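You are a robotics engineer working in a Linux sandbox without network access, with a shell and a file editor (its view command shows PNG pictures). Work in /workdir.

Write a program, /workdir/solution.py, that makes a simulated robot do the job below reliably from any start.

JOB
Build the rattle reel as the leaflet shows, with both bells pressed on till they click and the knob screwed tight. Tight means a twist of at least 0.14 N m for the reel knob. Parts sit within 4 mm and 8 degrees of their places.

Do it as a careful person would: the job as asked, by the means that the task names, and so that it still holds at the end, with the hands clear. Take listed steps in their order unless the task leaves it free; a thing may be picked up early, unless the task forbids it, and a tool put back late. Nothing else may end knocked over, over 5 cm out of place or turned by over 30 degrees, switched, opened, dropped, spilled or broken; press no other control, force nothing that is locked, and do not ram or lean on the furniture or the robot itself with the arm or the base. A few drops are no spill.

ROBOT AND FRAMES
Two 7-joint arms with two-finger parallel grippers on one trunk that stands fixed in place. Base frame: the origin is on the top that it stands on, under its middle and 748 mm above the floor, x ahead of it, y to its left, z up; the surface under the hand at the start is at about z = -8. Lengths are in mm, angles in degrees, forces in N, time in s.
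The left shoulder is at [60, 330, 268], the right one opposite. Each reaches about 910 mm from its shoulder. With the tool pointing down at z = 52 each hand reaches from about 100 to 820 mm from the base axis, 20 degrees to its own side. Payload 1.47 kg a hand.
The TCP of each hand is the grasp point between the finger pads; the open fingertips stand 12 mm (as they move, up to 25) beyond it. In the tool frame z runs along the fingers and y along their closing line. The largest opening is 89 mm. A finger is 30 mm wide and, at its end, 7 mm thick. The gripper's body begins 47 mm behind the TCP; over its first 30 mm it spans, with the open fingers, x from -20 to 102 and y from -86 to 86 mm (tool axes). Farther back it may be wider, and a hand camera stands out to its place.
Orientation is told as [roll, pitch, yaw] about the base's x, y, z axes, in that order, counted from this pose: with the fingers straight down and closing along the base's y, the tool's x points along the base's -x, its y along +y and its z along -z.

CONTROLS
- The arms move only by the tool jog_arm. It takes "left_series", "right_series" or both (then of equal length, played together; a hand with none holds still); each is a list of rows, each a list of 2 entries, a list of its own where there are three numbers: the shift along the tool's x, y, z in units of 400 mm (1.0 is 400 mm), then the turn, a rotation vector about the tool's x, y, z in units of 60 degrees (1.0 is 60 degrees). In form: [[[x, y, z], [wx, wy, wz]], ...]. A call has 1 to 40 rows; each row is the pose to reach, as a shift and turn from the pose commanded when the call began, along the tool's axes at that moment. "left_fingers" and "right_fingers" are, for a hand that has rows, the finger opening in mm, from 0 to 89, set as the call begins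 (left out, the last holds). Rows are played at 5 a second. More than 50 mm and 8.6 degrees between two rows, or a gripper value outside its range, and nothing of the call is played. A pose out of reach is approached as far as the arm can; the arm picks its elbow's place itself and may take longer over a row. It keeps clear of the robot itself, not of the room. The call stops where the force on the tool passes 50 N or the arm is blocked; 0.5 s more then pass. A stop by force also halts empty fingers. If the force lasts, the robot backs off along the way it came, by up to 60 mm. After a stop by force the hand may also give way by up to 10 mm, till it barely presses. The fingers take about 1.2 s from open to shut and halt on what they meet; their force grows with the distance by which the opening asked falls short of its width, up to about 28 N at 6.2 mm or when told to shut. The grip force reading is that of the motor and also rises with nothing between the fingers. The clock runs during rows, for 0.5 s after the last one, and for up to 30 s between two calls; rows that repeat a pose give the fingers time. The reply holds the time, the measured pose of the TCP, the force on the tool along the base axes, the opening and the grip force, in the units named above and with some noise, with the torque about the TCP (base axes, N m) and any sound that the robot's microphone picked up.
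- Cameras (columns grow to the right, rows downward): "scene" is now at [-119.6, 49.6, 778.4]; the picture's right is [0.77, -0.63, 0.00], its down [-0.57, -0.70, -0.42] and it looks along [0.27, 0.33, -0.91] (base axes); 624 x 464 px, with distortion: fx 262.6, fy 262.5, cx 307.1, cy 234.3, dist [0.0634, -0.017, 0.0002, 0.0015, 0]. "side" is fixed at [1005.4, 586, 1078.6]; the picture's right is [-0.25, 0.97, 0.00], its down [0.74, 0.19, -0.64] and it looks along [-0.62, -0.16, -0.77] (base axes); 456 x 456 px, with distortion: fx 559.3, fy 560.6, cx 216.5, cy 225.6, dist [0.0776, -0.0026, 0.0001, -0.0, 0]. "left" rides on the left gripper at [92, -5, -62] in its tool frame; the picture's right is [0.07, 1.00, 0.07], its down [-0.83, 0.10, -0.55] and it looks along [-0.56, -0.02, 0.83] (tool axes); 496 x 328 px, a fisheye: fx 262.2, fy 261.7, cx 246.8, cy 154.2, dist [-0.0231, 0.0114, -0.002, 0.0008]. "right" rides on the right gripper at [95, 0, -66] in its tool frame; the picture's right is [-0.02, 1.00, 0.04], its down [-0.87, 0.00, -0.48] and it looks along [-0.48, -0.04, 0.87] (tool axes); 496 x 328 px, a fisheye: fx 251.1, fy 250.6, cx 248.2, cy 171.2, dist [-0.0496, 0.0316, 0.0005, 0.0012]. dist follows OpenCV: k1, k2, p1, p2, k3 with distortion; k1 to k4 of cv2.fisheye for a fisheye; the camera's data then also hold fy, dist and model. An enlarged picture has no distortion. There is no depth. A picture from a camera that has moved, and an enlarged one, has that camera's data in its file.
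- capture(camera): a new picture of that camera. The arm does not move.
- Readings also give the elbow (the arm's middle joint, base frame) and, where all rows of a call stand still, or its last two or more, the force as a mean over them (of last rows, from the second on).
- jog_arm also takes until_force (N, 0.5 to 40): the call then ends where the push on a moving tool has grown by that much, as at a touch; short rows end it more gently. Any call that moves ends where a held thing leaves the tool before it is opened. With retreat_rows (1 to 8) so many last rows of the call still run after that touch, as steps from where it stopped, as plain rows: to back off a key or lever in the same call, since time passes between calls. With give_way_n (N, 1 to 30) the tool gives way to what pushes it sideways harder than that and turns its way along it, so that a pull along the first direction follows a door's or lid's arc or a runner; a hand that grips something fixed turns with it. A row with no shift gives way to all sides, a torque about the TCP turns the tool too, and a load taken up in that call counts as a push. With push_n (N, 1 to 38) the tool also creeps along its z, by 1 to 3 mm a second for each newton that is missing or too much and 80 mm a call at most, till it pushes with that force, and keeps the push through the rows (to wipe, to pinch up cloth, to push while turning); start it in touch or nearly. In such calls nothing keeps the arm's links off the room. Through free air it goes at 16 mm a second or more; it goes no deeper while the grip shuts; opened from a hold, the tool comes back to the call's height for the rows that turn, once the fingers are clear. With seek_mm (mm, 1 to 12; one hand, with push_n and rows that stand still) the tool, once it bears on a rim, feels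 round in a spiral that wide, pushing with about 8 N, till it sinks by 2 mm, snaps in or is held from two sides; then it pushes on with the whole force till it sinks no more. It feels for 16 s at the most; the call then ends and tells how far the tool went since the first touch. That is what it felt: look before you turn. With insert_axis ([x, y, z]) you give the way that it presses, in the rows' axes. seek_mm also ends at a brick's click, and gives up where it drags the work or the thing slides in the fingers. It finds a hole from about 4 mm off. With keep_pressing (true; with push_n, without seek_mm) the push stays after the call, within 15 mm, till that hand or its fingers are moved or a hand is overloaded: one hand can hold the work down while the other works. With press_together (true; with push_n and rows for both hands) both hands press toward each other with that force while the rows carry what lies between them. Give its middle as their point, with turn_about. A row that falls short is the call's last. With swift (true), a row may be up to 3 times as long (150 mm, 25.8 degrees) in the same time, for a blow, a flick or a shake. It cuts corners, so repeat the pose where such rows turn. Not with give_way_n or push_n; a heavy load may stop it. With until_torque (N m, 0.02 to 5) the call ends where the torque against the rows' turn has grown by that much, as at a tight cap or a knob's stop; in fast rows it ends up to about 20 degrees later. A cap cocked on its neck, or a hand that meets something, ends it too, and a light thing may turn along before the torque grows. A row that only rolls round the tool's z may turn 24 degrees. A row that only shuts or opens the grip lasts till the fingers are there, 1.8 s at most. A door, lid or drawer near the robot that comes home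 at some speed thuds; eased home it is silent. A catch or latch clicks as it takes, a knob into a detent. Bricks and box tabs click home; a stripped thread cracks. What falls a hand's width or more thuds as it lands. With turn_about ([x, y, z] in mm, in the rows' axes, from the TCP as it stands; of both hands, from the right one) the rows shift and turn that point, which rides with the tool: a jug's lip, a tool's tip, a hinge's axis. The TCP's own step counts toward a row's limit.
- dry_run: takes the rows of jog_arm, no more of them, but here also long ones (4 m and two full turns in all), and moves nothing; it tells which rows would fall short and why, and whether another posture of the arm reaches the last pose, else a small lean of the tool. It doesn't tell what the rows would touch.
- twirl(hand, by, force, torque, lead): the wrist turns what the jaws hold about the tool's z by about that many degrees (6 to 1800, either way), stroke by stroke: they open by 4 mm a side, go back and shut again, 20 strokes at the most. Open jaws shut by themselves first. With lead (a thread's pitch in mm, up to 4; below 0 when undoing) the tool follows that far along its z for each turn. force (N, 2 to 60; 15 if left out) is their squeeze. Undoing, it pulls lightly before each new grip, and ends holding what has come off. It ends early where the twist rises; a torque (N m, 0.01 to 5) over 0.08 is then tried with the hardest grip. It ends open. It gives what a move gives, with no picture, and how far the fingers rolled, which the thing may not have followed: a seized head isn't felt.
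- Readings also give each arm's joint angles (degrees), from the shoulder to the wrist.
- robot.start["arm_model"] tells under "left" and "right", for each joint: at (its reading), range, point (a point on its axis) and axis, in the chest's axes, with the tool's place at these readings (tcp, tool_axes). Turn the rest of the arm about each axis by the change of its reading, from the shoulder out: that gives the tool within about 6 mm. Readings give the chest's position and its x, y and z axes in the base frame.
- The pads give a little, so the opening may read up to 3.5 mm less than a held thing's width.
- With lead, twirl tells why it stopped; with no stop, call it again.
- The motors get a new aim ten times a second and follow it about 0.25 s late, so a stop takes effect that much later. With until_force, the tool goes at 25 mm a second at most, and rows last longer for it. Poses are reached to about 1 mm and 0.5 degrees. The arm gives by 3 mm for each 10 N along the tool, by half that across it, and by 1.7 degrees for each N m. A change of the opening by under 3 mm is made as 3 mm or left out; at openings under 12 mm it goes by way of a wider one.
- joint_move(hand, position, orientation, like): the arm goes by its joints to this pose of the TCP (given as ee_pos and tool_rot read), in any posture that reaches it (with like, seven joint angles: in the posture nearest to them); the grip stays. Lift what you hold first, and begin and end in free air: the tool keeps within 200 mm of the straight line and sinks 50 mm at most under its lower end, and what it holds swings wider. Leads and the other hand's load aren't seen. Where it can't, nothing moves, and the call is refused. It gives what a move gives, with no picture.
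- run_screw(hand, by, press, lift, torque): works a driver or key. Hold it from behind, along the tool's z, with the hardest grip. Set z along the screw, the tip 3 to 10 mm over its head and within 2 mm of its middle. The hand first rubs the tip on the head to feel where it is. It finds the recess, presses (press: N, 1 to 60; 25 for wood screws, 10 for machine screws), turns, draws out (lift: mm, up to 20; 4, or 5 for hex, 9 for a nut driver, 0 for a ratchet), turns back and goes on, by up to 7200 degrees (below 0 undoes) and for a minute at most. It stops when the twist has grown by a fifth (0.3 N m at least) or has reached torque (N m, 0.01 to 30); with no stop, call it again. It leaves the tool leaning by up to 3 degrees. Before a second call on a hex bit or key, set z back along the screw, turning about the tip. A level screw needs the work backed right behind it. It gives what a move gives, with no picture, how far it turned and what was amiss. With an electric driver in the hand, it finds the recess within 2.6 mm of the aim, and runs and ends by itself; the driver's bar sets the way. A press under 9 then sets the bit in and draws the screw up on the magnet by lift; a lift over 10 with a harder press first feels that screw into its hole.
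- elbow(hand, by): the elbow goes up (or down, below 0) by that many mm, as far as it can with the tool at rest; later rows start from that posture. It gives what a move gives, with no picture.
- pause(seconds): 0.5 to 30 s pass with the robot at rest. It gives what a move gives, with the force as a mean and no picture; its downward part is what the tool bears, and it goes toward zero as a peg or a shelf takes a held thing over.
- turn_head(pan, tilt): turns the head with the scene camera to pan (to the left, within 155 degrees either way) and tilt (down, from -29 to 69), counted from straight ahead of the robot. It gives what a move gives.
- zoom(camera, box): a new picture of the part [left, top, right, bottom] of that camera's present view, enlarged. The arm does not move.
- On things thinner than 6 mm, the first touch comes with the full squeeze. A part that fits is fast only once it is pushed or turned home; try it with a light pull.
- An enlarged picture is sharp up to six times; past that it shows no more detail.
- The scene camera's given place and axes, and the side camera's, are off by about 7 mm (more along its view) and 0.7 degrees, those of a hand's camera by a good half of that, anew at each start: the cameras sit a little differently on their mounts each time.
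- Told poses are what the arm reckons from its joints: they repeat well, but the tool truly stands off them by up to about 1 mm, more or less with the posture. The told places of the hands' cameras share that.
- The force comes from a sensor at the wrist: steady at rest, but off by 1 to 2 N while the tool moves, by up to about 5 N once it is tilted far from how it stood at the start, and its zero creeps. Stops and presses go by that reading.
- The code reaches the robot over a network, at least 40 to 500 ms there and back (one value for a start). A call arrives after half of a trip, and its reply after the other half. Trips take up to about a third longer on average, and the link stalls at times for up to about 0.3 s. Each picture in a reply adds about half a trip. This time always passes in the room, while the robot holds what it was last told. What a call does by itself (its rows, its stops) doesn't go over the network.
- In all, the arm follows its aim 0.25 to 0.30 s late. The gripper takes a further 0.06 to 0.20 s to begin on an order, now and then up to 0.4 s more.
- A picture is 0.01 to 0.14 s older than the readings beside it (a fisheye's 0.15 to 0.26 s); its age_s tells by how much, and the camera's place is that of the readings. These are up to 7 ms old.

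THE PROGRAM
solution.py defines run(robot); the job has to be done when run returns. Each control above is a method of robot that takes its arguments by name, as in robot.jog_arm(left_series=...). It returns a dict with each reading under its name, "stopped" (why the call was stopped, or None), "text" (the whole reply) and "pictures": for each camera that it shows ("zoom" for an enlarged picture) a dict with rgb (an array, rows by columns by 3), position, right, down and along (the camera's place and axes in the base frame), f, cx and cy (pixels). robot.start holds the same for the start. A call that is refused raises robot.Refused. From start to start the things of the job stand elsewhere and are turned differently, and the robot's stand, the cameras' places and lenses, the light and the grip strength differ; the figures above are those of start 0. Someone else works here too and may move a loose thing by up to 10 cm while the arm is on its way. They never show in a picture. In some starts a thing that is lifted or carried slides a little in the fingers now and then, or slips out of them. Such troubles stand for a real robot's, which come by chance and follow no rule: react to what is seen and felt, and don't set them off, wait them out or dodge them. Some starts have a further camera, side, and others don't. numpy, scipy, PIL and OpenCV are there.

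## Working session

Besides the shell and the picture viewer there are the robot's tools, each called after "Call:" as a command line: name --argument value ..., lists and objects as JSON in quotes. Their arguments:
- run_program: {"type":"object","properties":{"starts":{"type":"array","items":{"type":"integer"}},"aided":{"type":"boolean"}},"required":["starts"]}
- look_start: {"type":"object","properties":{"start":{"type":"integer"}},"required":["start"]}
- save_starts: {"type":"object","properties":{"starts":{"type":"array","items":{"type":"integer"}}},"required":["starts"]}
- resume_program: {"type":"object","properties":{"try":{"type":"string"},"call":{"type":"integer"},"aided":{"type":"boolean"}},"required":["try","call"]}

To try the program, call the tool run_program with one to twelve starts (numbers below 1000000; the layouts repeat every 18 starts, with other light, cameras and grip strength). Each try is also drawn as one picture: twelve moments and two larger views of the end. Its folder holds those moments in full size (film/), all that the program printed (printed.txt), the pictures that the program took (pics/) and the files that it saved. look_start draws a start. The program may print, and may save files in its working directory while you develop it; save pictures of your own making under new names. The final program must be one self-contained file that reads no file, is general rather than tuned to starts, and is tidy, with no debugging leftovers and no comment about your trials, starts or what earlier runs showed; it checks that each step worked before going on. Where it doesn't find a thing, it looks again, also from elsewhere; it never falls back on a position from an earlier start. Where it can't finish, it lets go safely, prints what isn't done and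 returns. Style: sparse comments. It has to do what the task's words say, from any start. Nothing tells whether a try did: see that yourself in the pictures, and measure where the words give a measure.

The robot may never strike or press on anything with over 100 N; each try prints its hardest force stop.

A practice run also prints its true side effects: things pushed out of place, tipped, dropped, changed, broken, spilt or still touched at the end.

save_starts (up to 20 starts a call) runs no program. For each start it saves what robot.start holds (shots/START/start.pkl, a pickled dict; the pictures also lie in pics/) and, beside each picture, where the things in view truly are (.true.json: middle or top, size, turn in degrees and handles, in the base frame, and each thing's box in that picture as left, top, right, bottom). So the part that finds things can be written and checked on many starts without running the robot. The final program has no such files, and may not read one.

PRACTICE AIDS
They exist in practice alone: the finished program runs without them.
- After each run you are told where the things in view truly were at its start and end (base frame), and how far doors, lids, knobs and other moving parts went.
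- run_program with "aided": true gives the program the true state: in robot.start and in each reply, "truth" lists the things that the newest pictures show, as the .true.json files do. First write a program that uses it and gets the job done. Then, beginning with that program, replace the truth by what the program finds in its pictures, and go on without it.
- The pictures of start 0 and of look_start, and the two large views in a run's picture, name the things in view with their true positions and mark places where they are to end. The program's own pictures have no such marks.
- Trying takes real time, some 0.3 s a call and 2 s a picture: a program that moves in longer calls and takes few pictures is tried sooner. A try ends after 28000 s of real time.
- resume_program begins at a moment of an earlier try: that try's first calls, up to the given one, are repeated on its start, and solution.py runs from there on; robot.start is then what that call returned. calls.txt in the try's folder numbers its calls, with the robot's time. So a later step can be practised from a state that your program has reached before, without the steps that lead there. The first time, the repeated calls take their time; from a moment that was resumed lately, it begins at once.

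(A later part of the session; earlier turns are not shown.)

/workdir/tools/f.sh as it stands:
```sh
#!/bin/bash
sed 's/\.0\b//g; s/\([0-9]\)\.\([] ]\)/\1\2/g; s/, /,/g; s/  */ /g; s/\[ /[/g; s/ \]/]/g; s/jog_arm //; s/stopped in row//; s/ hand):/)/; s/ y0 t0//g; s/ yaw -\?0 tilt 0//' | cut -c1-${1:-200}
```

```bash
cd /workdir && awk '/press True/{p=1} p' runs/014_start11/out.txt | tools/f.sh 330 | head -24; grep -h REFUSED runs/014_start11/out.txt | sed 's/^[^ ]* //; s/[0-9.]\+/N/g' | sort | uniq -c | cut -c1-400
```

```text
[238] press True [250.8 257.3 81.2] F [2.4 -1.6 5.3] T [-0.01 -0.02 -0.02] call 144
[241] reel v 41 [229.4 280.8 -8.5] yaw 90.2 tilt 0.1 0.67 0.59 0.59 0.59 ERR[-0.5 -0.2 0.1] ERR[-0.2 -0.6 -0.1] y-0 t0
[241] seated v 41 bell True 0.47 dz -0.1 ERR[-0.5 -0.1 -0.2]
[244] PICK bell lay left cost 17.2 lean 0 [6 -18 -0 160 -0 38 59] call 149
[256] inspect v 42 bell [373.7 305.4 2.9] yaw 52.6 tilt 94 moved [-0.3 -0.1] 0.43 0.75 0.35 0.75 ERR[-0 0.3 -0] y180 t94
[266] load v 43 bell shift [-0.3 0.2 0.5] turn [-0 0.4 -0] 0.83 20 prior ERR[-0.4 -0.3 0] y128 t94 now ERR[-0.4 -0.3 0] y128 t94
[271] load v 44 bell shift [-0.4 -0 1.2] turn [0 0.4 0] 0.81 20 prior ERR[-0.2 0.2 -0.9] y128 t94 now ERR[-0.2 0.2 -0.9] y128 t94
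[279] PICK bell lay left cost 19.2 lean -42 [-18 -0 -6 146 44 63 35] call 167
[285] inspect v 45 bell [384.6 306.9 2.9] yaw -90.1 tilt 94 moved [-0.3 -0.4] 0.67 0.30 0.58 0.36 ERR[-0.4 -0.4 -0] y114 t94
[294] load v 46 bell shift [0 -0.3 0.3] turn [0 2.9 0.3] 0.69 19.6 prior ERR[-0.3 -0.5 0.3] y112 t94 now ERR[-0.3 -0.5 0.3] y112 t94
[296] REFUSED joint_move was refused: it found no way there; nothing moved
[302] load v 47 bell shift [-1 0 1.4] turn [-0 0.8 -0.1] 0.74 19.6 prior ERR[0.2 0.8 -0.1] now ERR[0.2 0.8 -0.1]
[310] PICK bell fit left cost 11.6 lean 0 [2 -15 -0 156 -0 39 22] call 186
[318] inspect v 48 bell [384.1 319.9 -8.5] moved [-0.8 -0.1] 0.68 0.36 0.39 0.30 ERR[0.1 -0.1 0.2]
[325] load v 49 bell shift [0.4 -0.1 -0.3] turn [-0.1 -1.6 -0] 0.67 20 prior ERR[0 0.1 0.8] now ERR[0 0.1 0.8]
[327] REFUSED joint_move was refused: it found no way there; nothing moved
[327] REFUSED joint_move was refused: it found no way there; nothing moved
[331] REFUSED joint_move was refused: it found no way there; nothing moved
[331] REFUSED joint_move was refused: it found no way there; nothing moved
[331] REFUSED joint_move was refused: it found no way there; nothing moved
[331] REFUSED joint_move was refused: it found no way there; nothing moved
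[331] REFUSED joint_move was refused: it found no way there; nothing moved
[331] REFUSED joint_move was refused: it found no way there; nothing moved
[331] REFUSED joint_move was refused: it found no way there; nothing moved
   1998 REFUSED joint_move was refused: it found no way there; nothing moved
```

```bash
cd /workdir && wc -l src/*.py && cat build.sh mk.sh && cat exp/run2.py exp/devlog.py
```

```text
  114 src/10_geom.py
  131 src/20_shapes.py
  137 src/30_vision.py
  159 src/40_finding.py
   50 src/45_room.py
   90 src/50_arm.py
  268 src/60_hand.py
  278 src/70_sight.py
  385 src/80_job.py
 1612 total
#!/bin/bash
cd /workdir; cat src/[1-8]*.py > tools/lib.py; cat src/[1-8]*.py ${1:-src/90_run.py} > solution.py
#!/bin/bash
# dev build: libs + instrumentation + experiment
cd /workdir; cat src/[1-8]*.py > tools/lib.py; cat src/[1-8]*.py exp/devlog.py "$@" > solution.py; python -c "import ast;ast.parse(open('solution.py').read())"
def run(robot):
    import traceback
    try:Job(robot).build()
    except Exception:say(traceback.format_exc())
    say('END cpu',time.process_time());dump()
# ---- dev instrumentation
import pickle,time
np.set_printoptions(precision=2,suppress=True,linewidth=200)
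LOG=[];OUT=open('out.txt','w');RIG=[None]
def say(*a):
    print(f"[{RIG[0].state['t']:.0f}]" if RIG[0] else '',*a,file=OUT,flush=True)
_call=Rig.call
def call(self,name,**k):
    RIG[0]=self
    try:r=_call(self,name,**k)
    except Trouble as e:say('REFUSED',e);raise
    self.n=getattr(self,'n',0)+1
    extra=[l for l in r['text'].split('\n') if not l.startswith(('t:','left','right','chest','head'))]
    if name not in('zoom','capture') and(extra or r['stopped']):
        h=k.get('hand') or('left' if 'left_series' in k else 'right')
        say(f'  #{self.n}',name,{a:b for a,b in k.items() if 'series' not in a and a not in('position','orientation','like','insert_axis')},' | '.join(e.split(';')[0].replace('the force on the tool changed by as much as was asked','touch') for e in extra)[:260],r[h+'_ee_pos'],'F',r[h+'_wrist_force'],'T',r[h+'_torque'])
    return r
Rig.call=call
VIEWS=[]
_vi=View.__init__
def vi(self,*a,**k):
    _vi(self,*a,**k);self.id=len(VIEWS);VIEWS.append(self);self.marks=[];self.truth=RIG[0].state.get('truth')
View.__init__=vi
def dump():
    pickle.dump([dict(rgb=cv2.imencode('.jpg',v.rgb.astype(np.uint8),[1,96])[1],open=cv2.imencode('.png',np.uint8(v.open>0))[1],f=v.f,c=v.centre,cam=(v.camera.p,v.camera.R),tool=v.tool and(v.tool.p,v.tool.R),marks=v.marks,truth=v.truth) for v in VIEWS],open('views.pkl','wb'))
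_fi=Fit.__init__
def fi(self,shape,v,pose,size,*a,**k):
    _fi(self,shape,v,pose,size,*a,**k)
    v.marks.append((shape.name,v.project(self.pose(self.points*self.size)).astype(np.float32),self.support.astype(np.float32),self.score,self.pose.p,self.pose.R,size,pose.p,pose.R))
Fit.__init__=fi
import builtins
def print(*a,**k):
    if 'file' not in k:say('>>>',*a)
    builtins.print(*a,**k)
def terr(shape,pose,R=np.eye(3)):
    room=RIG[0].room;c=pose(Z*shape.height*room.size/2)
    T=[t for t in VIEWS[-1].truth or[] if NAMES.get(t['name']) is shape]
    if not T:return ''
    t=min(T,key=lambda t:norm(c-t['centre']))
    return f" ERR{((c-t['centre'])@R).round(1)} y{wrap(pose.yaw-t['yaw'],shape.period or 360) if shape.period or t['tilt']>45 else 0:.0f} t{t['tilt']}"
NAMES={'reel wall plate':PLATE,'axle spacer':SPACER,'pegged disc':PEGGED,'reel rung':RUNG,'cover disc':COVER,'sleigh bell':BELL,'reel knob':KNOB}
def from_truth(room,truth):
    for t in truth:
        c=np.array(t['centre'],float)
        if t['name']=='reel wall plate':room.size=t['size'][0]/170;room.table=t['foot_top_z'][0]
    for t in truth:
        c=np.array(t['centre'],float)
        if t['name'] in NAMES:
            s=NAMES[t['name']];R=turn(Z*t['yaw'])@turn(Y*t['tilt']);p=c-R[:,2]*s.height*room.size/2
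            room.parts.append(Part(s,Pose(p,R)))
        if t['name']=='reel leaflet':
            room.leaflets.append(Pose(c*[1,1,0]+Z*room.table-compass(t['yaw']+90)*t['size'][1]/2,turn(Z*t['yaw'])))
def fmt(p):return f"{p.p.round(1)} yaw {p.yaw:.1f} tilt {angle(p.axis,Z):.1f}"
def wrapm(cls,name,before=None,after=None):
    f=getattr(cls,name,None)
    if f is None:return
    def g(self,*a,**k):
        if before:before(self,*a,**k)
        r=f(self,*a,**k)
        if after:after(self,r,*a,**k)
        return r
    setattr(cls,name,g)
def lean_of(p):return round(float(np.degrees(np.arcsin(p.R[2,0]))))
wrapm(Sight,'scan',after=lambda s,r,v:say('scan v',v[0].id,'; '.join(f"{p.shape.name[:4]}{s.room.middle(p)[:2].round()}t{p.pose.tilt:.0f} {p.merit:.2f}" for p in s.room.parts if not p.fitted)))
sc=lambda v:' '.join('%.2f'%m[3] for m in v.marks)
wrapm(Sight,'inspect',before=lambda s,h,p,*a:setattr(s,'_b',s.room.middle(p)),after=lambda s,r,h,p,*a:say('inspect v',len(VIEWS)-1,p.shape.name,fmt(p.pose),'moved',(s.room.middle(p)-s._b)[:2].round(1),sc(VIEWS[-1]),terr(p.shape,p.pose)))
wrapm(Sight,'dismiss',before=lambda s,p:say('dismiss v',len(VIEWS)-1,p.shape.name,fmt(p.pose),sc(VIEWS[-1]),terr(p.shape,p.pose)))
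wrapm(Sight,'lose_plate',before=lambda s:say('lose v',len(VIEWS)-1,[sc(v) for v in VIEWS[-6:]],terr(PLATE,s.plate.pose)))
wrapm(Sight,'calibrate',after=lambda s,r,h,g:say('calib',h.side,(h.mount(h.camera.p)-h.camera.p),rotvec(h.mount.R),'size %.4f table %.2f'%(s.room.size,s.room.table),fmt(s.plate.pose),'scene err',s.scene_error,terr(PLATE,s.plate.pose)))
wrapm(Sight,'watch_reel',after=lambda s,r,h,*a:say('reel v',r.id,fmt(s.plate.pose),sc(r),terr(PLATE,s.plate.pose),*[terr(PEGGED,p.pose) for p in s.fitted(PEGGED)]))
def _is(s,r,h,p,*a):
    v=VIEWS[-1];m=v.marks[-1];say('seated v',v.id,p.shape.name,r,'%.2f dz %.1f'%(m[3],m[4][2]-m[7][2]),terr(p.shape,p.pose))
wrapm(Sight,'is_seated',after=_is)
def _wl(s,r,h,*a):
    v=VIEWS[-1];m=max(v.marks,key=lambda m:m[3]);c=h.load.shape.middle;was=v.tool@s._g
    say('load v',v.id,h.load.shape.name[:4],'shift',((Pose(m[4],m[5])(c)-was(c))@v.tool.R).round(1),'turn',(rotvec(m[5]@was.R.T)@v.tool.R).round(1),'%.2f'%m[3],h.opening,'prior',terr(h.load.shape,was,v.tool.R),'now',terr(h.load.shape,v.tool@h.grip,v.tool.R))
wrapm(Sight,'watch_load',before=lambda s,h,*a:setattr(s,'_g',h.grip),after=_wl)
wrapm(Job,'pick',before=lambda s,p:say('PICK',p.part.shape.name,'lay' if p.places else'fit',p.hand.side,'cost %.1f'%p.cost,'lean',lean_of(p.part.pose@p.hold),p.posture.round(),'call',s.rig.n))
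wrapm(Job,'slide',after=lambda s,r,h,t,*a:say('slide',r,h.pose.p-t.p,'F',h.read('wrist_force'),'call',s.rig.n,h.joints.round()))
for _n in('press','screw','start_thread','stroke'):
    wrapm(Job,_n,after=lambda s,r,h,*a,_n=_n,**k:say(_n,r,h.pose.p,'F',h.read('wrist_force'),'T',h.read('torque'),'call',s.rig.n))
def _jm(h,r,a,q):
    if abs(h.joints-q).max()>10:say('POSTURE',q.round(),h.joints.round())
wrapm(Hand,'joint_move',after=_jm)
```

```bash
cd /workdir && cat src/10_geom.py src/20_shapes.py src/45_room.py src/50_arm.py
```

```text
"""Builds the rattle reel: spacer, pegged disc, two bells, four rungs, cover disc, knob."""
import contextlib
import itertools

import cv2
import numpy as np
from scipy.optimize import least_squares
from scipy.sparse.csgraph import dijkstra
from scipy.spatial import Delaunay, cKDTree
from scipy.spatial.transform import Rotation

# ---------------------------------------------------------------- geometry

X, Y, Z = np.eye(3)
DOWN = np.diag([-1.0, 1.0, -1.0])


def norm(v):
    return np.linalg.norm(v, axis=-1)


def unit(v):
    return v / (norm(v)[..., None] + 1e-12)


def turn(rotvec):
    return Rotation.from_rotvec(np.array(rotvec, float), degrees=True).as_matrix()


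def rotvec(R):
    return Rotation.from_matrix(R).as_rotvec(degrees=True)


def heading(v):
    return np.degrees(np.arctan2(v[1], v[0]))


def compass(degrees):
    a = np.radians(degrees)
    return np.stack([np.cos(a), np.sin(a), 0 * a], -1)


def wrap(degrees, period=360):
    return (degrees + period / 2) % period - period / 2


def angle(a, b):
    return np.degrees(np.arctan2(norm(np.cross(a, b)), a @ b))


def swing(a, b):
    """The least turn that takes direction a to direction b."""
    return turn(unit(np.cross(a, b)) * angle(a, b))


def grid(reach, step):
    span = np.arange(-reach, reach + 0.1, step)
    return np.stack(np.meshgrid(span, span, [0]), -1).reshape(-1, 3)


def box_distance(P, centre, half):
    d = abs(P - centre) - half
    return norm(np.maximum(d, 0)) + np.minimum(d.max(-1), 0)


def line_distance(P, a, b):
    along = np.clip((P - a) @ (b - a) / ((b - a) @ (b - a) + 1e-9), 0, 1)
    return norm(P - a - along[..., None] * (b - a))


class Pose:
    def __init__(self, p=(0, 0, 0), R=None):
        self.p = np.array(p, float)
        self.R = np.eye(3) if R is None else np.array(R, float)

    def __matmul__(self, other):
        return Pose(self(other.p), self.R @ other.R)

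    def __call__(self, points):
        return np.asarray(points, float) @ self.R.T + self.p

    def __add__(self, shift):
        return Pose(self.p + shift, self.R)

    @property
    def inv(self):
        return Pose(-self.R.T @ self.p, self.R.T)

    @property
    def axis(self):
        return self.R[:, 2]

    @property
    def yaw(self):
        return heading(self.R[:, 0])

    @property
    def tilt(self):
        return angle(self.axis, Z)

    def turned(self, R, about):
        return Pose(about + R @ (self.p - about), R @ self.R)


def leaning(yaw, lean):
    """Tool axes with the camera toward `yaw` and raised by `lean`; the fingers close level."""
    return turn(Z * (yaw + 180)) @ turn(Y * lean) @ DOWN


def finger_tip(opening):
    """How far the fingertips stand beyond the TCP; the fingers swing on 55 mm links."""
    return np.sqrt(55 ** 2 - (opening / 2 - 9) ** 2) - 30


# ---------------------------------------------------------------- the kit, at full size

class Shape:
    """Turned bodies (x, y, outline as radius and height), flat circles (x, y, z, radius, facing) and a board."""

    def __init__(self, name, bodies, circles=(), board=None, period=None):
        self.name, self.circles, self.board, self.period = name, list(circles), board, period
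        self.bodies = [(x, y, np.array(outline, float)) for x, y, outline in bodies]
        self.height = max(o[:, 1].max() for _, _, o in self.bodies)
        self.radius = np.hypot(*board[:2]) if board else self.bodies[0][2][:, 0].max()
        self.middle = Z * (board[2] if board else self.height / 2)

    def inside(self, P, skin=0.25):
        hit = np.zeros(P.shape[:-1], bool)
        for x, y, o in self.bodies:
            z = o[:, 1] + 1e-4 * np.arange(len(o))
            r = np.minimum(np.interp(P[..., 2] + skin, z, o[:, 0], 0, 0), np.interp(P[..., 2] - skin, z, o[:, 0], 0, 0))
            hit |= np.hypot(P[..., 0] - x, P[..., 1] - y) < r - skin
        if self.board:
            a, b, h = self.board
            hit |= (abs(P - h / 2 * Z) < np.array([a, b, h / 2]) - skin).all(-1)
        return hit

    def distance(self, P):
        gap = box_distance(P, (0, 0, self.board[2] / 2), np.multiply(self.board, (1, 1, 0.5))) if self.board else np.inf
        for x, y, o in self.bodies:
            flat = np.stack([np.hypot(P[..., 0] - x, P[..., 1] - y), P[..., 2]], -1)
            for (r0, z0), (r1, z1) in zip(o, o[1:]):
                gap = np.minimum(gap, box_distance(flat, (0, (z0 + z1) / 2), (max(r0, r1), (z1 - z0) / 2)))
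        return gap

    def hull(self, spare=0.0):
        """Points round the board, or else round the main body."""
        if self.board:
            return np.array(list(itertools.product((-1, 1), (-1, 1), (0, 1)))) * np.add(self.board, (spare, spare, 0))
        ring = compass(np.arange(0, 360, 30))
        return np.vstack([(r + spare) * ring + (z + spare * (2 * z / self.height - 1)) * Z for r, z in self.bodies[0][2]])

    def rests(self, tilt, spot, size):
        """Its poses, every way round, when it lies at this tilt with its middle over the spot."""
        yaws = np.arange(0, 360, 15) if tilt % 180 else np.arange(0, self.period or 1, 400 / self.radius)
        tipped = Pose(R=turn(Y * tilt))
        tipped += -size * (tipped(self.middle) * [1, 1, 0] + Z * tipped(self.hull())[:, 2].min())
        return [Pose(spot, turn(Z * yaw)) @ tipped for yaw in yaws]

    def hides(self, P, eye):
        steps = np.r_[0.8, 1.6, np.arange(2.5, max(2.2 * self.radius, 1.2 * self.height, 110), 2.5)]
        return self.inside(P[:, None] + unit(eye - P)[:, None] * steps[:, None]).any(1)

    def edges(self, eye, density=1.0):
        """Points and tangents of the edges and outlines that show from the eye."""
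        points, tangents = [], []

        def ring(centre, r):
            out = compass(np.linspace(0, 360, max(8, int(12 * density * r ** 0.6)), endpoint=False))
            return centre + r * out, out

        def line(a, b):
            n = int(np.ceil(1.6 * density * norm(b - a) ** 0.65))
            points.append(a + (b - a) * ((np.arange(n) + 0.5) / n)[:, None])
            tangents.append(np.tile(unit(b - a), (n, 1)))

        for x, y, o in self.bodies:
            foot = np.array([x, y, 0.0])
            e = eye - foot
            step = np.diff(np.vstack([[0, o[0, 1]], o, [0, o[-1, 1]]]), axis=0)
            normals = unit(step[:, ::-1] * [1, -1])
            for i, (r, z) in enumerate(o):
                P, out = ring(foot + z * Z, r)
                below, above = (((eye - P) * (n[0] * out + n[1] * Z)).sum(1) > 0 for n in normals[i:i + 2])
                keep = below | above if normals[i] @ normals[i + 1] < 0.66 else below ^ above
                points.append(P[keep])
                tangents.append(np.cross(Z, out[keep]))
                nr, nz = normals[i + 1]
                if nr > 0.01 and abs(c := (r - nz * (e[2] - z) / nr) / (norm(e[:2]) + 1e-9)) < 1:
                    for side in (-1, 1):
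                        out = compass(heading(e) + side * np.degrees(np.arccos(c)))
                        line(foot + r * out + z * Z, foot + o[i + 1, 0] * out + o[i + 1, 1] * Z)
        for x, y, z, r, facing in self.circles:
            if (eye[2] - z) * facing > 0:
                P, out = ring(np.array([x, y, z]), r)
                points.append(P)
                tangents.append(np.cross(Z, out))
        if self.board:
            corners = np.array([[1, 1, 1], [-1, 1, 1], [-1, -1, 1], [1, -1, 1]]) * np.array(self.board, float)
            for a, b in zip(corners, np.roll(corners, 1, 0)):
                line(a, b)
        P, T = np.vstack(points), np.vstack(tangents)
        shown = ~self.hides(P, eye)
        return P[shown], T[shown]


def joined(pieces, size):
    """One shape from upright (shape, pose) pieces."""
    bodies, circles = [], []
    for shape, pose in pieces:
        pose = Pose(pose.p / size, turn(Z * pose.yaw))
        bodies += [(*pose([x, y, 0])[:2], outline + [0, pose.p[2]]) for x, y, outline in shape.bodies]
        circles += [(*pose(c[:3]), *c[3:]) for c in shape.circles]
    return Shape('reel', bodies, circles)


def around(radius, degrees):
    return [tuple(radius * compass(a)[:2]) for a in degrees]


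PEGS, STUDS = around(40, (0, 90, 180, 270)), around(33.3, (45, 225))
DISC = [(53, 0), (54, 1), (54, 9), (53.2, 9.6), (13, 10)]
SCREWS = [(x, y, 18, 4.25, 1) for x in (-70, 70) for y in (-45, 45)]

PLATE = Shape('wall plate', [(0, 0, [(4, 18), (4, 124.3), (3, 126.2)])], SCREWS + [(0, 0, 18, 20, 1)],
              board=(84.6, 59.6, 16.6), period=180)
SPACER = Shape('spacer', [(0, 0, [(13, 0), (13, 14)])], [(0, 0, 14, 4.6, 1), (0, 0, 0, 4.6, -1)])
PEGGED = Shape('pegged disc', [(0, 0, DISC + [(13, 30)])]
               + [(x, y, [(4, 10), (4, 17.2), (2, 20)]) for x, y in PEGS]
               + [(x, y, [(3, 10), (3, 14.2), (1.8, 15.9)]) for x, y in STUDS],
               [(0, 0, 30, 4.6, 1), (0, 0, 0, 4.6, -1)], period=180)
BELL = Shape('bell', [(0, 0, [(8, 0), (8, 7.8), (9.9, 9.7), (10.5, 10.9), (10.5, 20), (9.6, 21.8), (4.1, 26.6)])],
             [(0, 0, 0, 3.5, -1)])
RUNG = Shape('rung', [(0, 0, [(9.5, 0), (9.5, 50), (4.6, 50), (4.6, 57.1), (2.1, 60.6)])], [(0, 0, 0, 4.6, -1)])
COVER = Shape('cover disc', [(0, 0, DISC + [(13, 26)])],
              [(0, 0, 26, 4.6, 1), (0, 0, 0, 4.6, -1)] + [(x, y, z, 5.2, s) for x, y in PEGS for z, s in ((10, 1), (0, -1))],
              period=90)
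KNOB = Shape('knob', [(0, 0, [(10, 0), (10, 9), (16.1, 9), (16.1, 19), (15.3, 20)])])

KIT = {PLATE: 1, SPACER: 1, PEGGED: 1, BELL: 2, RUNG: 4, COVER: 1, KNOB: 1}
SEAT = {SPACER: 18, PEGGED: 32, BELL: 42, RUNG: 42, COVER: 92, KNOB: 119}
WIDTH = {SPACER: 26, PEGGED: 26, BELL: 21, RUNG: 19, COVER: 26, KNOB: 32}
WAIST = {SPACER: 7, PEGGED: 22, BELL: 13.5, RUNG: 22, COVER: 20, KNOB: 14}


# ---------------------------------------------------------------- what stands about

class Part:
    def __init__(self, shape, pose, merit=1.0):
        self.shape, self.pose, self.merit, self.fitted = shape, pose, merit, False


class Room:
    def __init__(self, pan):
        self.table, self.size, self.pan = -5.0, 0.98, pan
        self.parts, self.leaflets, self.feet, self.clutter = [], [], [], None

    def width(self, shape, hold):
        return (WIDTH[shape] if abs(hold.R[2, 1]) < 0.7 else shape.height) * self.size

    def spot(self, point):
        return np.r_[point[:2], self.table]

    def middle(self, part):
        return part.pose(part.shape.middle * self.size)

    def mast_distance(self, P):
        P = P @ turn(Z * self.pan)
        foot = box_distance(np.stack([norm(P[..., :2]), P[..., 2]], -1), (0, 0), (56, 75))
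        bracket = box_distance(P, (-19, 0, 90), (93, 27, 18))
        return np.minimum(np.minimum(foot, bracket), line_distance(P, 100 * Z, 760 * Z - 130 * X) - 28)

    def distances(self, P, skip=()):
        """From the points to each thing on the table in turn."""
        yield self.mast_distance(P)
        yield np.min([box_distance(P, foot, (76, 70, 16)) for foot in self.feet], 0)
        for leaflet in self.leaflets:
            Q = leaflet.inv(P)
            yield np.maximum(box_distance(Q, (0, 102, 0), (222, 104, 280)), Q @ [0, -0.87, 0.5] - 6)
        for part in self.parts:
            if part not in skip:
                gap = norm(P - part.pose.p) - np.hypot(part.shape.radius, part.shape.height)
                near = gap < 60
                gap[near] = part.shape.distance(part.pose.inv(P[near]) / self.size) * self.size
                yield gap
        if self.clutter:
            gap = P[..., 2] - self.table - CLUTTER_HEIGHT
            near = gap < 60
            gap[near] = np.maximum(gap[near], self.clutter.query(P[near][:, :2])[0] - 3)
            yield gap


CLUTTER_HEIGHT = 70


# ---------------------------------------------------------------- the arms

# Balls that fill the upright right arm (the left is its mirror image): link, place from the shoulder, radius.
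ARM_BALLS = np.array(
    [(0, 0, 0, -235, 50), (0, 0, 0, -180, 50), (0, 0, 0, -120, 50), (1, 0, 0, -60, 52), (1, 0, -5, 0, 56),
     (2, 0, 90, 0, 54), (2, 0, 92, 60, 50), (2, 0, 80, 112, 52), (2, 0, 20, 115, 54), (2, 0, 0, 170, 48),
     (3, 18, 0, 235, 50), (3, 52, 5, 293, 54), (4, 52, -70, 293, 48), (4, 20, -72, 335, 46),
     (4, -20, -50, 370, 48), (4, -25, 0, 385, 48), (4, -25, 0, 435, 45), (5, -25, 0, 485, 44), (5, -25, 10, 535, 46),
     (5, -25, 50, 585, 40), (5, -25, 55, 635, 42), (6, -25, -5, 635, 48), (6, -65, 0, 640, 44),
     (6, -101, 0, 630, 46), (6, -101, 0, 680, 44), (7, -101, 0, 720, 46)], float)


def gripper_balls(opening):
    """Balls (x, y, z, radius) that fill the gripper and its camera, in the tool's frame."""
    tip, y = finger_tip(opening), opening / 2
    knuckle = np.array([0, 55 + 0.28 * opening, -40 - 0.28 * opening, 9])
    half = [(x, y + 3.5, tip - d, 3.5) for x in np.linspace(-12.5, 12.5, 5) for d in (3.5, 10, 18, 27, 36)]
    half += [(x, y + 9, tip - d, 4.5) for x in (-5, 5) for d in (14, 23, 32)]
    half += [(x, *(a * np.array([y + 11, tip - 46]) + (1 - a) * np.array([26, -50])), 9) for x in (-8, 8) for a in (1, 0.5)]
    half += [a * knuckle + (1 - a) * np.array([0, y + 16, tip - 50, 9]) for a in (0.33, 0.66, 1)]
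    half += [(x, side, -55, 8) for x in (-17, 0, 17) for side in (5, 15, 30, 45)]
    half += [(0, 27, -75, 28), (0, 22, -105, 32), (0, 12, -135, 38), (0, 0, -75, 28)]
    half += [(x, 11, z, 8) for x in (-51, -38) for z in (-88, -102, -116)]
    half += [(90, 4, -83, 17), (68, 0, -101, 9), (50, 0, -113, 9)]
    half = np.array(half, float)
    return np.vstack([half, half * [1, -1, 1, 1]])


class Kinematics:
    def __init__(self, model, chest):
        self.axes, self.points = unit(np.array(model['axis']) @ chest.R.T), chest(model['point'])
        self.low, self.high = np.array(model['range']).T
        R, t = (a[0] for a in self.links(-np.array([model['at']])))
        self.tool = Pose(t[7], R[7]) @ chest @ Pose(model['tcp'], turn(rotvec(np.array(model['tool_axes']).T)))
        self.axes = np.einsum('jab,jb->ja', R[:7], self.axes)
        self.points = np.einsum('jab,jb->ja', R[:7], self.points) + t[:7]
        self.shoulder = self.points[0]

    def links(self, q):
        """For each row of joint angles, how each link has moved from the upright arm."""
        R, t = np.tile(np.eye(3), (len(q), 8, 1, 1)), np.zeros((len(q), 8, 3))
        for j, (axis, point) in enumerate(zip(self.axes, self.points)):
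            K, a = np.cross(np.eye(3), axis), np.radians(q[:, j])[:, None, None]
            R[:, j + 1] = R[:, j] @ (np.eye(3) + np.sin(a) * K + (1 - np.cos(a)) * (K @ K))
            t[:, j + 1] = t[:, j] + (R[:, j] - R[:, j + 1]) @ point
        return R, t

    def pose(self, q):
        R, t = self.links(np.array([q], float))
        return Pose(t[0, 7], R[0, 7]) @ self.tool

    def balls(self, q, tool_balls):
        R, t = self.links(q)
        link = np.r_[ARM_BALLS[:, 0], [7] * len(tool_balls)].astype(int)
        upright = np.vstack([ARM_BALLS[:, 1:4] * [1, self.axes[0, 2], 1] + self.shoulder, self.tool(tool_balls[:, :3])])
        return np.einsum('nkab,kb->nka', R[:, link], upright) + t[:, link], np.r_[ARM_BALLS[:, 4], tool_balls[:, 3]]

    def facing(self, bearing, lean=-15, bend=125):
        """The plain elbow-up posture toward a bearing, tool down."""
        return np.array([bearing * self.axes[0, 2], lean, 0, bend, 0, 180 - lean - bend, 0])

    def margin(self, q):
        return np.minimum(q - self.low, self.high - q)

    def solve(self, poses, seeds):
        """Joint angles near each seed for its pose, and whether they reach it."""
        p, aim = np.array([a.p for a in poses]), np.array([a.R for a in poses])
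        q = np.array(seeds, float)
        low, high = self.low + 2, self.high - 2
        for step in range(28):
            R, t = self.links(q)
            tcp = R[:, 7] @ self.tool.p + t[:, 7]
            have = R[:, 7] @ self.tool.R
            M = have.transpose(0, 2, 1) @ aim
            roll = np.degrees(np.arctan2(M[:, 1, 0] - M[:, 0, 1], M[:, 0, 0] + M[:, 1, 1]))
            error = np.hstack([(p - tcp) / 300, np.cross(have[:, :, 2], aim[:, :, 2])])
            if step == 27 or abs(error).max() < 3e-4:
                break
            axes = np.einsum('njab,jb->nja', R[:, :6], self.axes[:6])
            points = np.einsum('njab,jb->nja', R[:, :6], self.points[:6]) + t[:, :6]
            z = have[:, None, :, 2]
            J = np.concatenate([np.cross(axes, tcp[:, None] - points) / 300, axes - (axes * z).sum(2, keepdims=True) * z], 2)
            for _ in range(2):
                dq = np.degrees(np.linalg.solve(J @ J.transpose(0, 2, 1) + 2e-3 * np.eye(6), J @ error[..., None]))[..., 0]
                J = J * ~((q[:, :6] <= low[:6]) & (dq < 0) | (q[:, :6] >= high[:6]) & (dq > 0))[..., None]
            q[:, :6] = np.clip(q[:, :6] + dq / np.maximum(1, abs(dq).max(1, keepdims=True) / 25), low[:6], high[:6])
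        q[:, 6] = wrap(q[:, 6] + roll * (self.axes[6] @ self.tool.axis))
        return q, (norm(error) < 4e-3) & (M[:, 2, 2] > 0) & (self.margin(q)[:, 6] > 2)
```

```bash
cd /workdir && cat src/60_hand.py
```

```text
# ---------------------------------------------------------------- moving a hand

# Departures from the plain posture: the elbow swung aside, and the wrist flipped to work close to the arm's foot.
ELBOWS = np.array([[0, 0, 0, 0, 0, 0, 0], [40, 0, -45, 0, 0, 0, 0], [-40, 0, 45, 0, 0, 0, 0],
                   [70, -15, -52, 42, 140, -110, 0], [-70, -15, 52, 42, -140, -110, 0]])
PACE = np.array([1, 1, 1, 1, 1.5, 1.5, 3])


class Trouble(Exception):
    """A step didn't work out."""


class NoWay(Trouble):
    """The arm can't get there."""


class Slipped(Trouble):
    """The fingers don't hold the part."""


def camera_pose(picture):
    return Pose(picture['position'], turn(rotvec(np.array([picture[k] for k in ('right', 'down', 'along')]).T)))


class Rig:
    """The robot and its newest readings."""

    def __init__(self, robot):
        self.robot, self.state, self.clicks = robot, dict(robot.start), 0
        self.room = Room(self.state['head pan, tilt'][0])
        self.hands = left, right = Hand(self, 'left'), Hand(self, 'right')
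        left.other, right.other = right, left
        self.room.feet = [hand.arm.shoulder * [1, 1, 0] for hand in self.hands]

    def call(self, name, **arguments):
        try:
            reply = getattr(self.robot, name)(**arguments)
        except self.robot.Refused as refusal:
            raise Trouble(f'{name} was refused: {refusal}') from refusal
        self.state.update(reply)
        self.clicks += any(sound in str(reply.get('heard')) for sound in ('snap', 'click'))
        return reply

    def mask(self, view, spare):
        """Covers the arms and the mast in a picture."""
        pole = np.linspace(100 * Z, 480 * Z - 75 * X, 20)
        mast = np.vstack([[0, 0, 25, 56], np.linspace([-95, 0, 90, 32], [58, 0, 90, 32], 8), np.c_[pole, [24] * 20]])
        balls = [(mast[:, :3] @ turn(Z * self.room.pan).T, mast[:, 3])]
        for hand in self.hands:
            (P,), r = hand.arm.balls(hand.joints[None], hand.balls(hand.opening))
            far = norm(P - view.camera.p) > (200 if norm(hand.pose.p - view.camera.p) < 150 else 0)
            balls.append((P[far], r[far]))
            view.cover(hand.arm.shoulder * [1, 1, 0] + (110 + spare) * compass(np.arange(45, 360, 90)))
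        for P, r in balls:
            for p, radius in zip(P, r):
                ray = p - view.camera.p
                view.cover(p + (1.05 * radius + spare * (0.4 + norm(ray) / 2000)) * compass(np.arange(0, 360, 30)) @ swing(Z, ray).T)


class Hand:
    def __init__(self, rig, side):
        self.rig, self.room, self.side, self.other = rig, rig.room, side, None
        chest = Pose(rig.state['chest position'], np.array(rig.state['chest axes']).T)
        self.arm = Kinematics(rig.state['arm_model'][side], chest)
        self.parked = self.arm.facing(95 * np.sign(self.arm.shoulder[1]), -10, 100)
        self.lens = rig.state['pictures'][side]
        self.camera = self.pose.inv @ camera_pose(self.lens)
        self.mount, self.calibrated = Pose(), False
        self.aim, self.shut = self.pose, False
        self.load, self.grip = None, None

    def read(self, name):
        return np.array(self.rig.state[f'{self.side}_{name}'], float)

    @property
    def pose(self):
        return Pose(self.read('ee_pos'), Rotation.from_euler('xyz', self.read('tool_rot'), degrees=True).as_matrix() @ DOWN)

    @property
    def joints(self):
        return self.read('joint angles')

    @property
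    def opening(self):
        return float(self.read('opening'))

    @property
    def push(self):
        return self.read('wrist_force')[2]

    def jog(self, poses, fingers=None, **options):
        """Plays the poses; tells whether it got to the last."""
        rows = [self.aim.inv @ pose for pose in poses]
        options[f'{self.side}_series'] = [[(row.p / 400).tolist(), (rotvec(row.R) / 60).tolist()] for row in rows]
        if fingers is not None:
            options[f'{self.side}_fingers'], self.shut = float(fingers), fingers == 0
        reply = self.rig.call('jog_arm', **options)
        miss = poses[-1].inv @ self.pose
        arrived = not reply['stopped'] and max(norm(miss.p), norm(rotvec(miss.R))) < 3 + norm(self.read('wrist_force'))
        self.aim = poses[-1] if arrived and 'push_n' not in options else self.pose
        self.check_load()
        return arrived

    def check_load(self):
        if self.load and abs(self.opening + 0.8 - self.room.width(self.load.shape, self.grip.inv)) > 3:
            part, self.load = self.load, None
            part.pose, part.merit = Pose(self.room.spot(self.pose.p)), 0.9
            raise Slipped(f'the {part.shape.name} is not in the fingers')

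    def line(self, goal, step=20, **options):
        """Goes straight to the goal, easing in and out; tells whether it got there."""
        shift, spin = goal.p - self.aim.p, rotvec(goal.R @ self.aim.R.T)
        rows = int(min(39, 1 + np.pi / 2 * max(norm(shift) / step, norm(spin) / 8)))
        shares = (1 - np.cos(np.pi * np.r_[1:rows + 1, rows] / rows)) / 2
        return self.jog([Pose(self.aim.p + a * shift, turn(a * spin) @ self.aim.R) for a in shares], **options)

    def shift(self, by, step=20, **options):
        return self.line(self.aim + by, step, **options)

    def settle(self, goal, within=0.35):
        for _ in range(4):
            miss = goal.p - self.pose.p
            if norm(miss * [1, 1, 0.6]) < within:
                break
            if norm(miss) > 6:
                raise Trouble('the arm fell short')
            self.shift(0.85 * miss)

    def bear(self, force, spot):
        """The shift that brings the tool nearer to pushing down with this force, right over the spot."""
        return 0.8 * (spot - self.pose.p) * [1, 1, 0] - Z * np.clip((force - self.push) / 3, -3, 2)

    def fingers(self, opening):
        self.jog([self.aim], opening)

    def balls(self, opening):
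        balls = gripper_balls(opening)
        if self.load:
            hull = self.grip(self.load.shape.hull() * self.room.size)
            balls = np.vstack([balls, np.c_[hull, np.full(len(hull), 2.0)]])
        return balls

    def crowding(self, q, tool_balls, skip=(), passing=False):
        """How near each posture comes to things: 0 is clear of all, inf is touching. In passing it may start too near."""
        P, r = self.arm.balls(q, tool_balls)
        base, wrist = slice(0, 10), np.r_[19:len(ARM_BALLS), len(ARM_BALLS) + np.flatnonzero(tool_balls[:, 3] > 8)]
        own = (norm(P[:, wrist, None] - P[:, None, base]) - r[wrist, None] - r[base]).min((1, 2))
        P, r = P[:, 5:], r[5:]
        other, other_r = self.other.arm.balls(self.other.parked[None], np.zeros((0, 4)))
        gap, nearest = cKDTree(other[0]).query(P)
        least, ample = np.where(r > 39, 8, r / 8), np.maximum(8 + r, 35 * passing)
        near = [(1 - (d - r - least) / ample).max(1)
                for d in itertools.chain([gap - other_r[nearest] - 10], self.room.distances(P, (*skip, self.load)))]
        above = (P[..., 2] - r - least * (r > 5)).min(1) - self.room.table
        near = np.maximum(np.array(near + [1 - (own - 10) / 40, 1 - 2 * above]), 0)
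        return np.where((near > np.maximum(1, passing * near[:, :1] + 0.01)).any(0), np.inf, (near ** 2).sum(0))

    def strain(self, q):
        stops = np.maximum(0, 1 - self.arm.margin(q) / [25, 15, 25, 15, 25, 15, 35]) ** 2
        straight = np.maximum(0, 1 - abs(q[:, [3, 5]] - [22, 0]) / [20, 25]) ** 2
        return 4 * stops.sum(1) + 4 * straight.sum(1) + 0.3 * ((q[:, [2, 4]] / 60) ** 2).sum(1)

    def appraise(self, tracks, opening, skip=()):
        """For each track (a few tool poses in a row) its cost, and the best posture to begin it in."""
        seeds = np.array([self.arm.facing(heading(t[0](-200 * Z) - self.arm.shoulder)) for t in tracks])
        cramped = np.array([norm((t[-1](-200 * Z) - self.arm.shoulder)[:2]) < 230 for t in tracks])
        q, first = (seeds[:, None] + ELBOWS).reshape(-1, 7), None
        cost = np.where(ELBOWS[:, 4] == 0, 0, np.where(cramped, 3, np.inf)[:, None]).ravel()
        for stage in zip(*tracks):
            live = np.flatnonzero(cost < np.inf)
            if len(live):
                new, reached = self.arm.solve([stage[i // len(ELBOWS)] for i in live], q[live])
                reached &= first is None or abs(new - q[live]).max(1) < 60
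                q[live], cost[live[~reached]] = new, np.inf
                live = live[reached]
            if len(live):
                here = self.strain(q[live]) + 3 * self.crowding(q[live], gripper_balls(opening), skip)
                cost[live] += here / len(tracks[0]) ** 0.5
            first = q.copy() if first is None else first
        best = np.arange(len(tracks)) * len(ELBOWS) + cost.reshape(len(tracks), -1).argmin(1)
        return cost[best], first[best]

    def effort(self, q, start=None):
        """The small cost of getting to these postures."""
        idle = abs(self.joints - self.parked)[:6].max() < 15
        way = (abs(q - (self.joints if start is None else start)) / PACE).max(-1)
        return way / 150 + (start is None) * (0.5 * idle + (not self.calibrated))

    def leg_cost(self, a, b):
        span = (abs(b - a) / PACE).max()
        return 1 + span / 50 + 2 * self.crowding(np.linspace(a, b, int(span / 2) + 3), self.balls(self.opening), passing=True)[1:-1].sum()

    def travel(self, goal):
        """Goes by the joints to a posture, through higher ones where things are in the way."""
        if abs(self.other.joints - self.other.parked)[:6].max() > 15 and goal is not self.parked:
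            self.other.park()
        ends = np.array([self.joints, goal])
        if goal is self.parked:
            ends[1, 6] = ends[0, 6]
        if abs(ends[0] - ends[1]).max() < 0.3:
            return
        raised, reached = self.arm.solve([self.arm.pose(q) + h * Z for h in (60, 130, 250) for q in ends], np.tile(ends, (3, 1)))
        plain = np.linspace(*ends, 4) * [1, 0, 0, 0, 0, 0, 1] + self.arm.facing(0, -25, 115)
        wide = [[self.arm.facing(heading(self.arm.pose(q).p - self.arm.shoulder))[0], -25, 0, 115, *wrist, q[6]]
                for q in ends if q[5] < 0 for wrist in ((0, 90), (160 * np.sign(q[4]), -80))]
        stops = np.vstack([ends, raised[reached], plain, *wide])
        cost = 1 + (abs(stops[:, None] - stops) / PACE).max(2) / 50
        known, here = set(), 0
        while here != 1:
            total, before = dijkstra(cost, indices=1, return_predecessors=True)
            if total[here] == np.inf:
                raise NoWay('no free way for the arm')
            route = [here]
            while route[-1] != 1:
                route.append(before[route[-1]])
            new = {tuple(sorted(leg)) for leg in zip(route, route[1:])} - known
            known |= new
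            for i, j in new:
                cost[i, j] = cost[j, i] = self.leg_cost(stops[i], stops[j])
            if not new:
                try:
                    self.joint_move(self.joints, stops[route[1]])
                    here = route[1]
                except Trouble:
                    cost[here, route[1]] = cost[route[1], here] = np.inf
                self.check_load()

    def joint_move(self, start, q):
        tcp = self.arm.balls(np.linspace(start, q, 20), np.zeros((1, 4)))[0][:, -1]
        if line_distance(tcp, tcp[0], tcp[-1]).max() > 130 or tcp[:, 2].min() < tcp[[0, -1], 2].min() - 30:
            self.joint_move(start, (start + q) / 2)
            return self.joint_move((start + q) / 2, q)
        pose = self.arm.pose(q)
        self.rig.call('joint_move', hand=self.side, position=pose.p.tolist(), like=q.tolist(),
                      orientation=Rotation.from_matrix(pose.R @ DOWN).as_euler('xyz', degrees=True).tolist())
        self.aim = self.pose
        if norm(self.pose.p - pose.p) > 8:
            raise Trouble('the arm was stopped on its way')

    def visit(self, cost, q):
        """Goes to the cheapest of the postures that it finds a way to; returns which, if any."""
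        for i in np.argsort(cost)[:min(4, np.isfinite(cost).sum())]:
            with contextlib.suppress(NoWay):
                self.travel(q[i])
                return i

    def park(self):
        self.travel(self.parked)

    def look(self, point, radius):
        """An enlarged picture of what lies within `radius` of the point, with the fingers masked."""
        tool, lens = self.pose, self.lens
        ray = (tool @ self.mount @ self.camera).inv(point)
        extent = np.array(lens['rgb'].shape[1::-1])
        half = np.clip(lens['f'] * np.arctan(radius / norm(ray)), 25, extent[1] / 2)
        centre = [lens['cx'], lens['cy']] + lens['f'] * np.radians(angle(ray, Z)) * unit(ray[:2])
        centre = np.clip(centre, half, extent - half)
        box = [int(a) for a in (*(centre - half), *(centre + half))]
        picture = self.rig.call('zoom', camera=self.side, box=box)['pictures']['zoom']
        view = View(picture, tool @ self.mount @ tool.inv @ camera_pose(picture), tool)
        y, tip, spare = self.opening / 2, finger_tip(self.opening), 1 if self.calibrated else 6
        for side in (-1, 1):
            view.cover(tool([(x, side * (y + out), z) for x in (-16 - spare, 16 + spare) for out, z in
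                             ((-spare, tip + spare), (8 + spare, tip + spare), (14 + spare, tip - 10), (30, tip - 60), (-spare, tip - 60))]))
        view.cover(tool(list(itertools.product((-30, 30), (-58, 58), (-45, -58)))))
        return view
```

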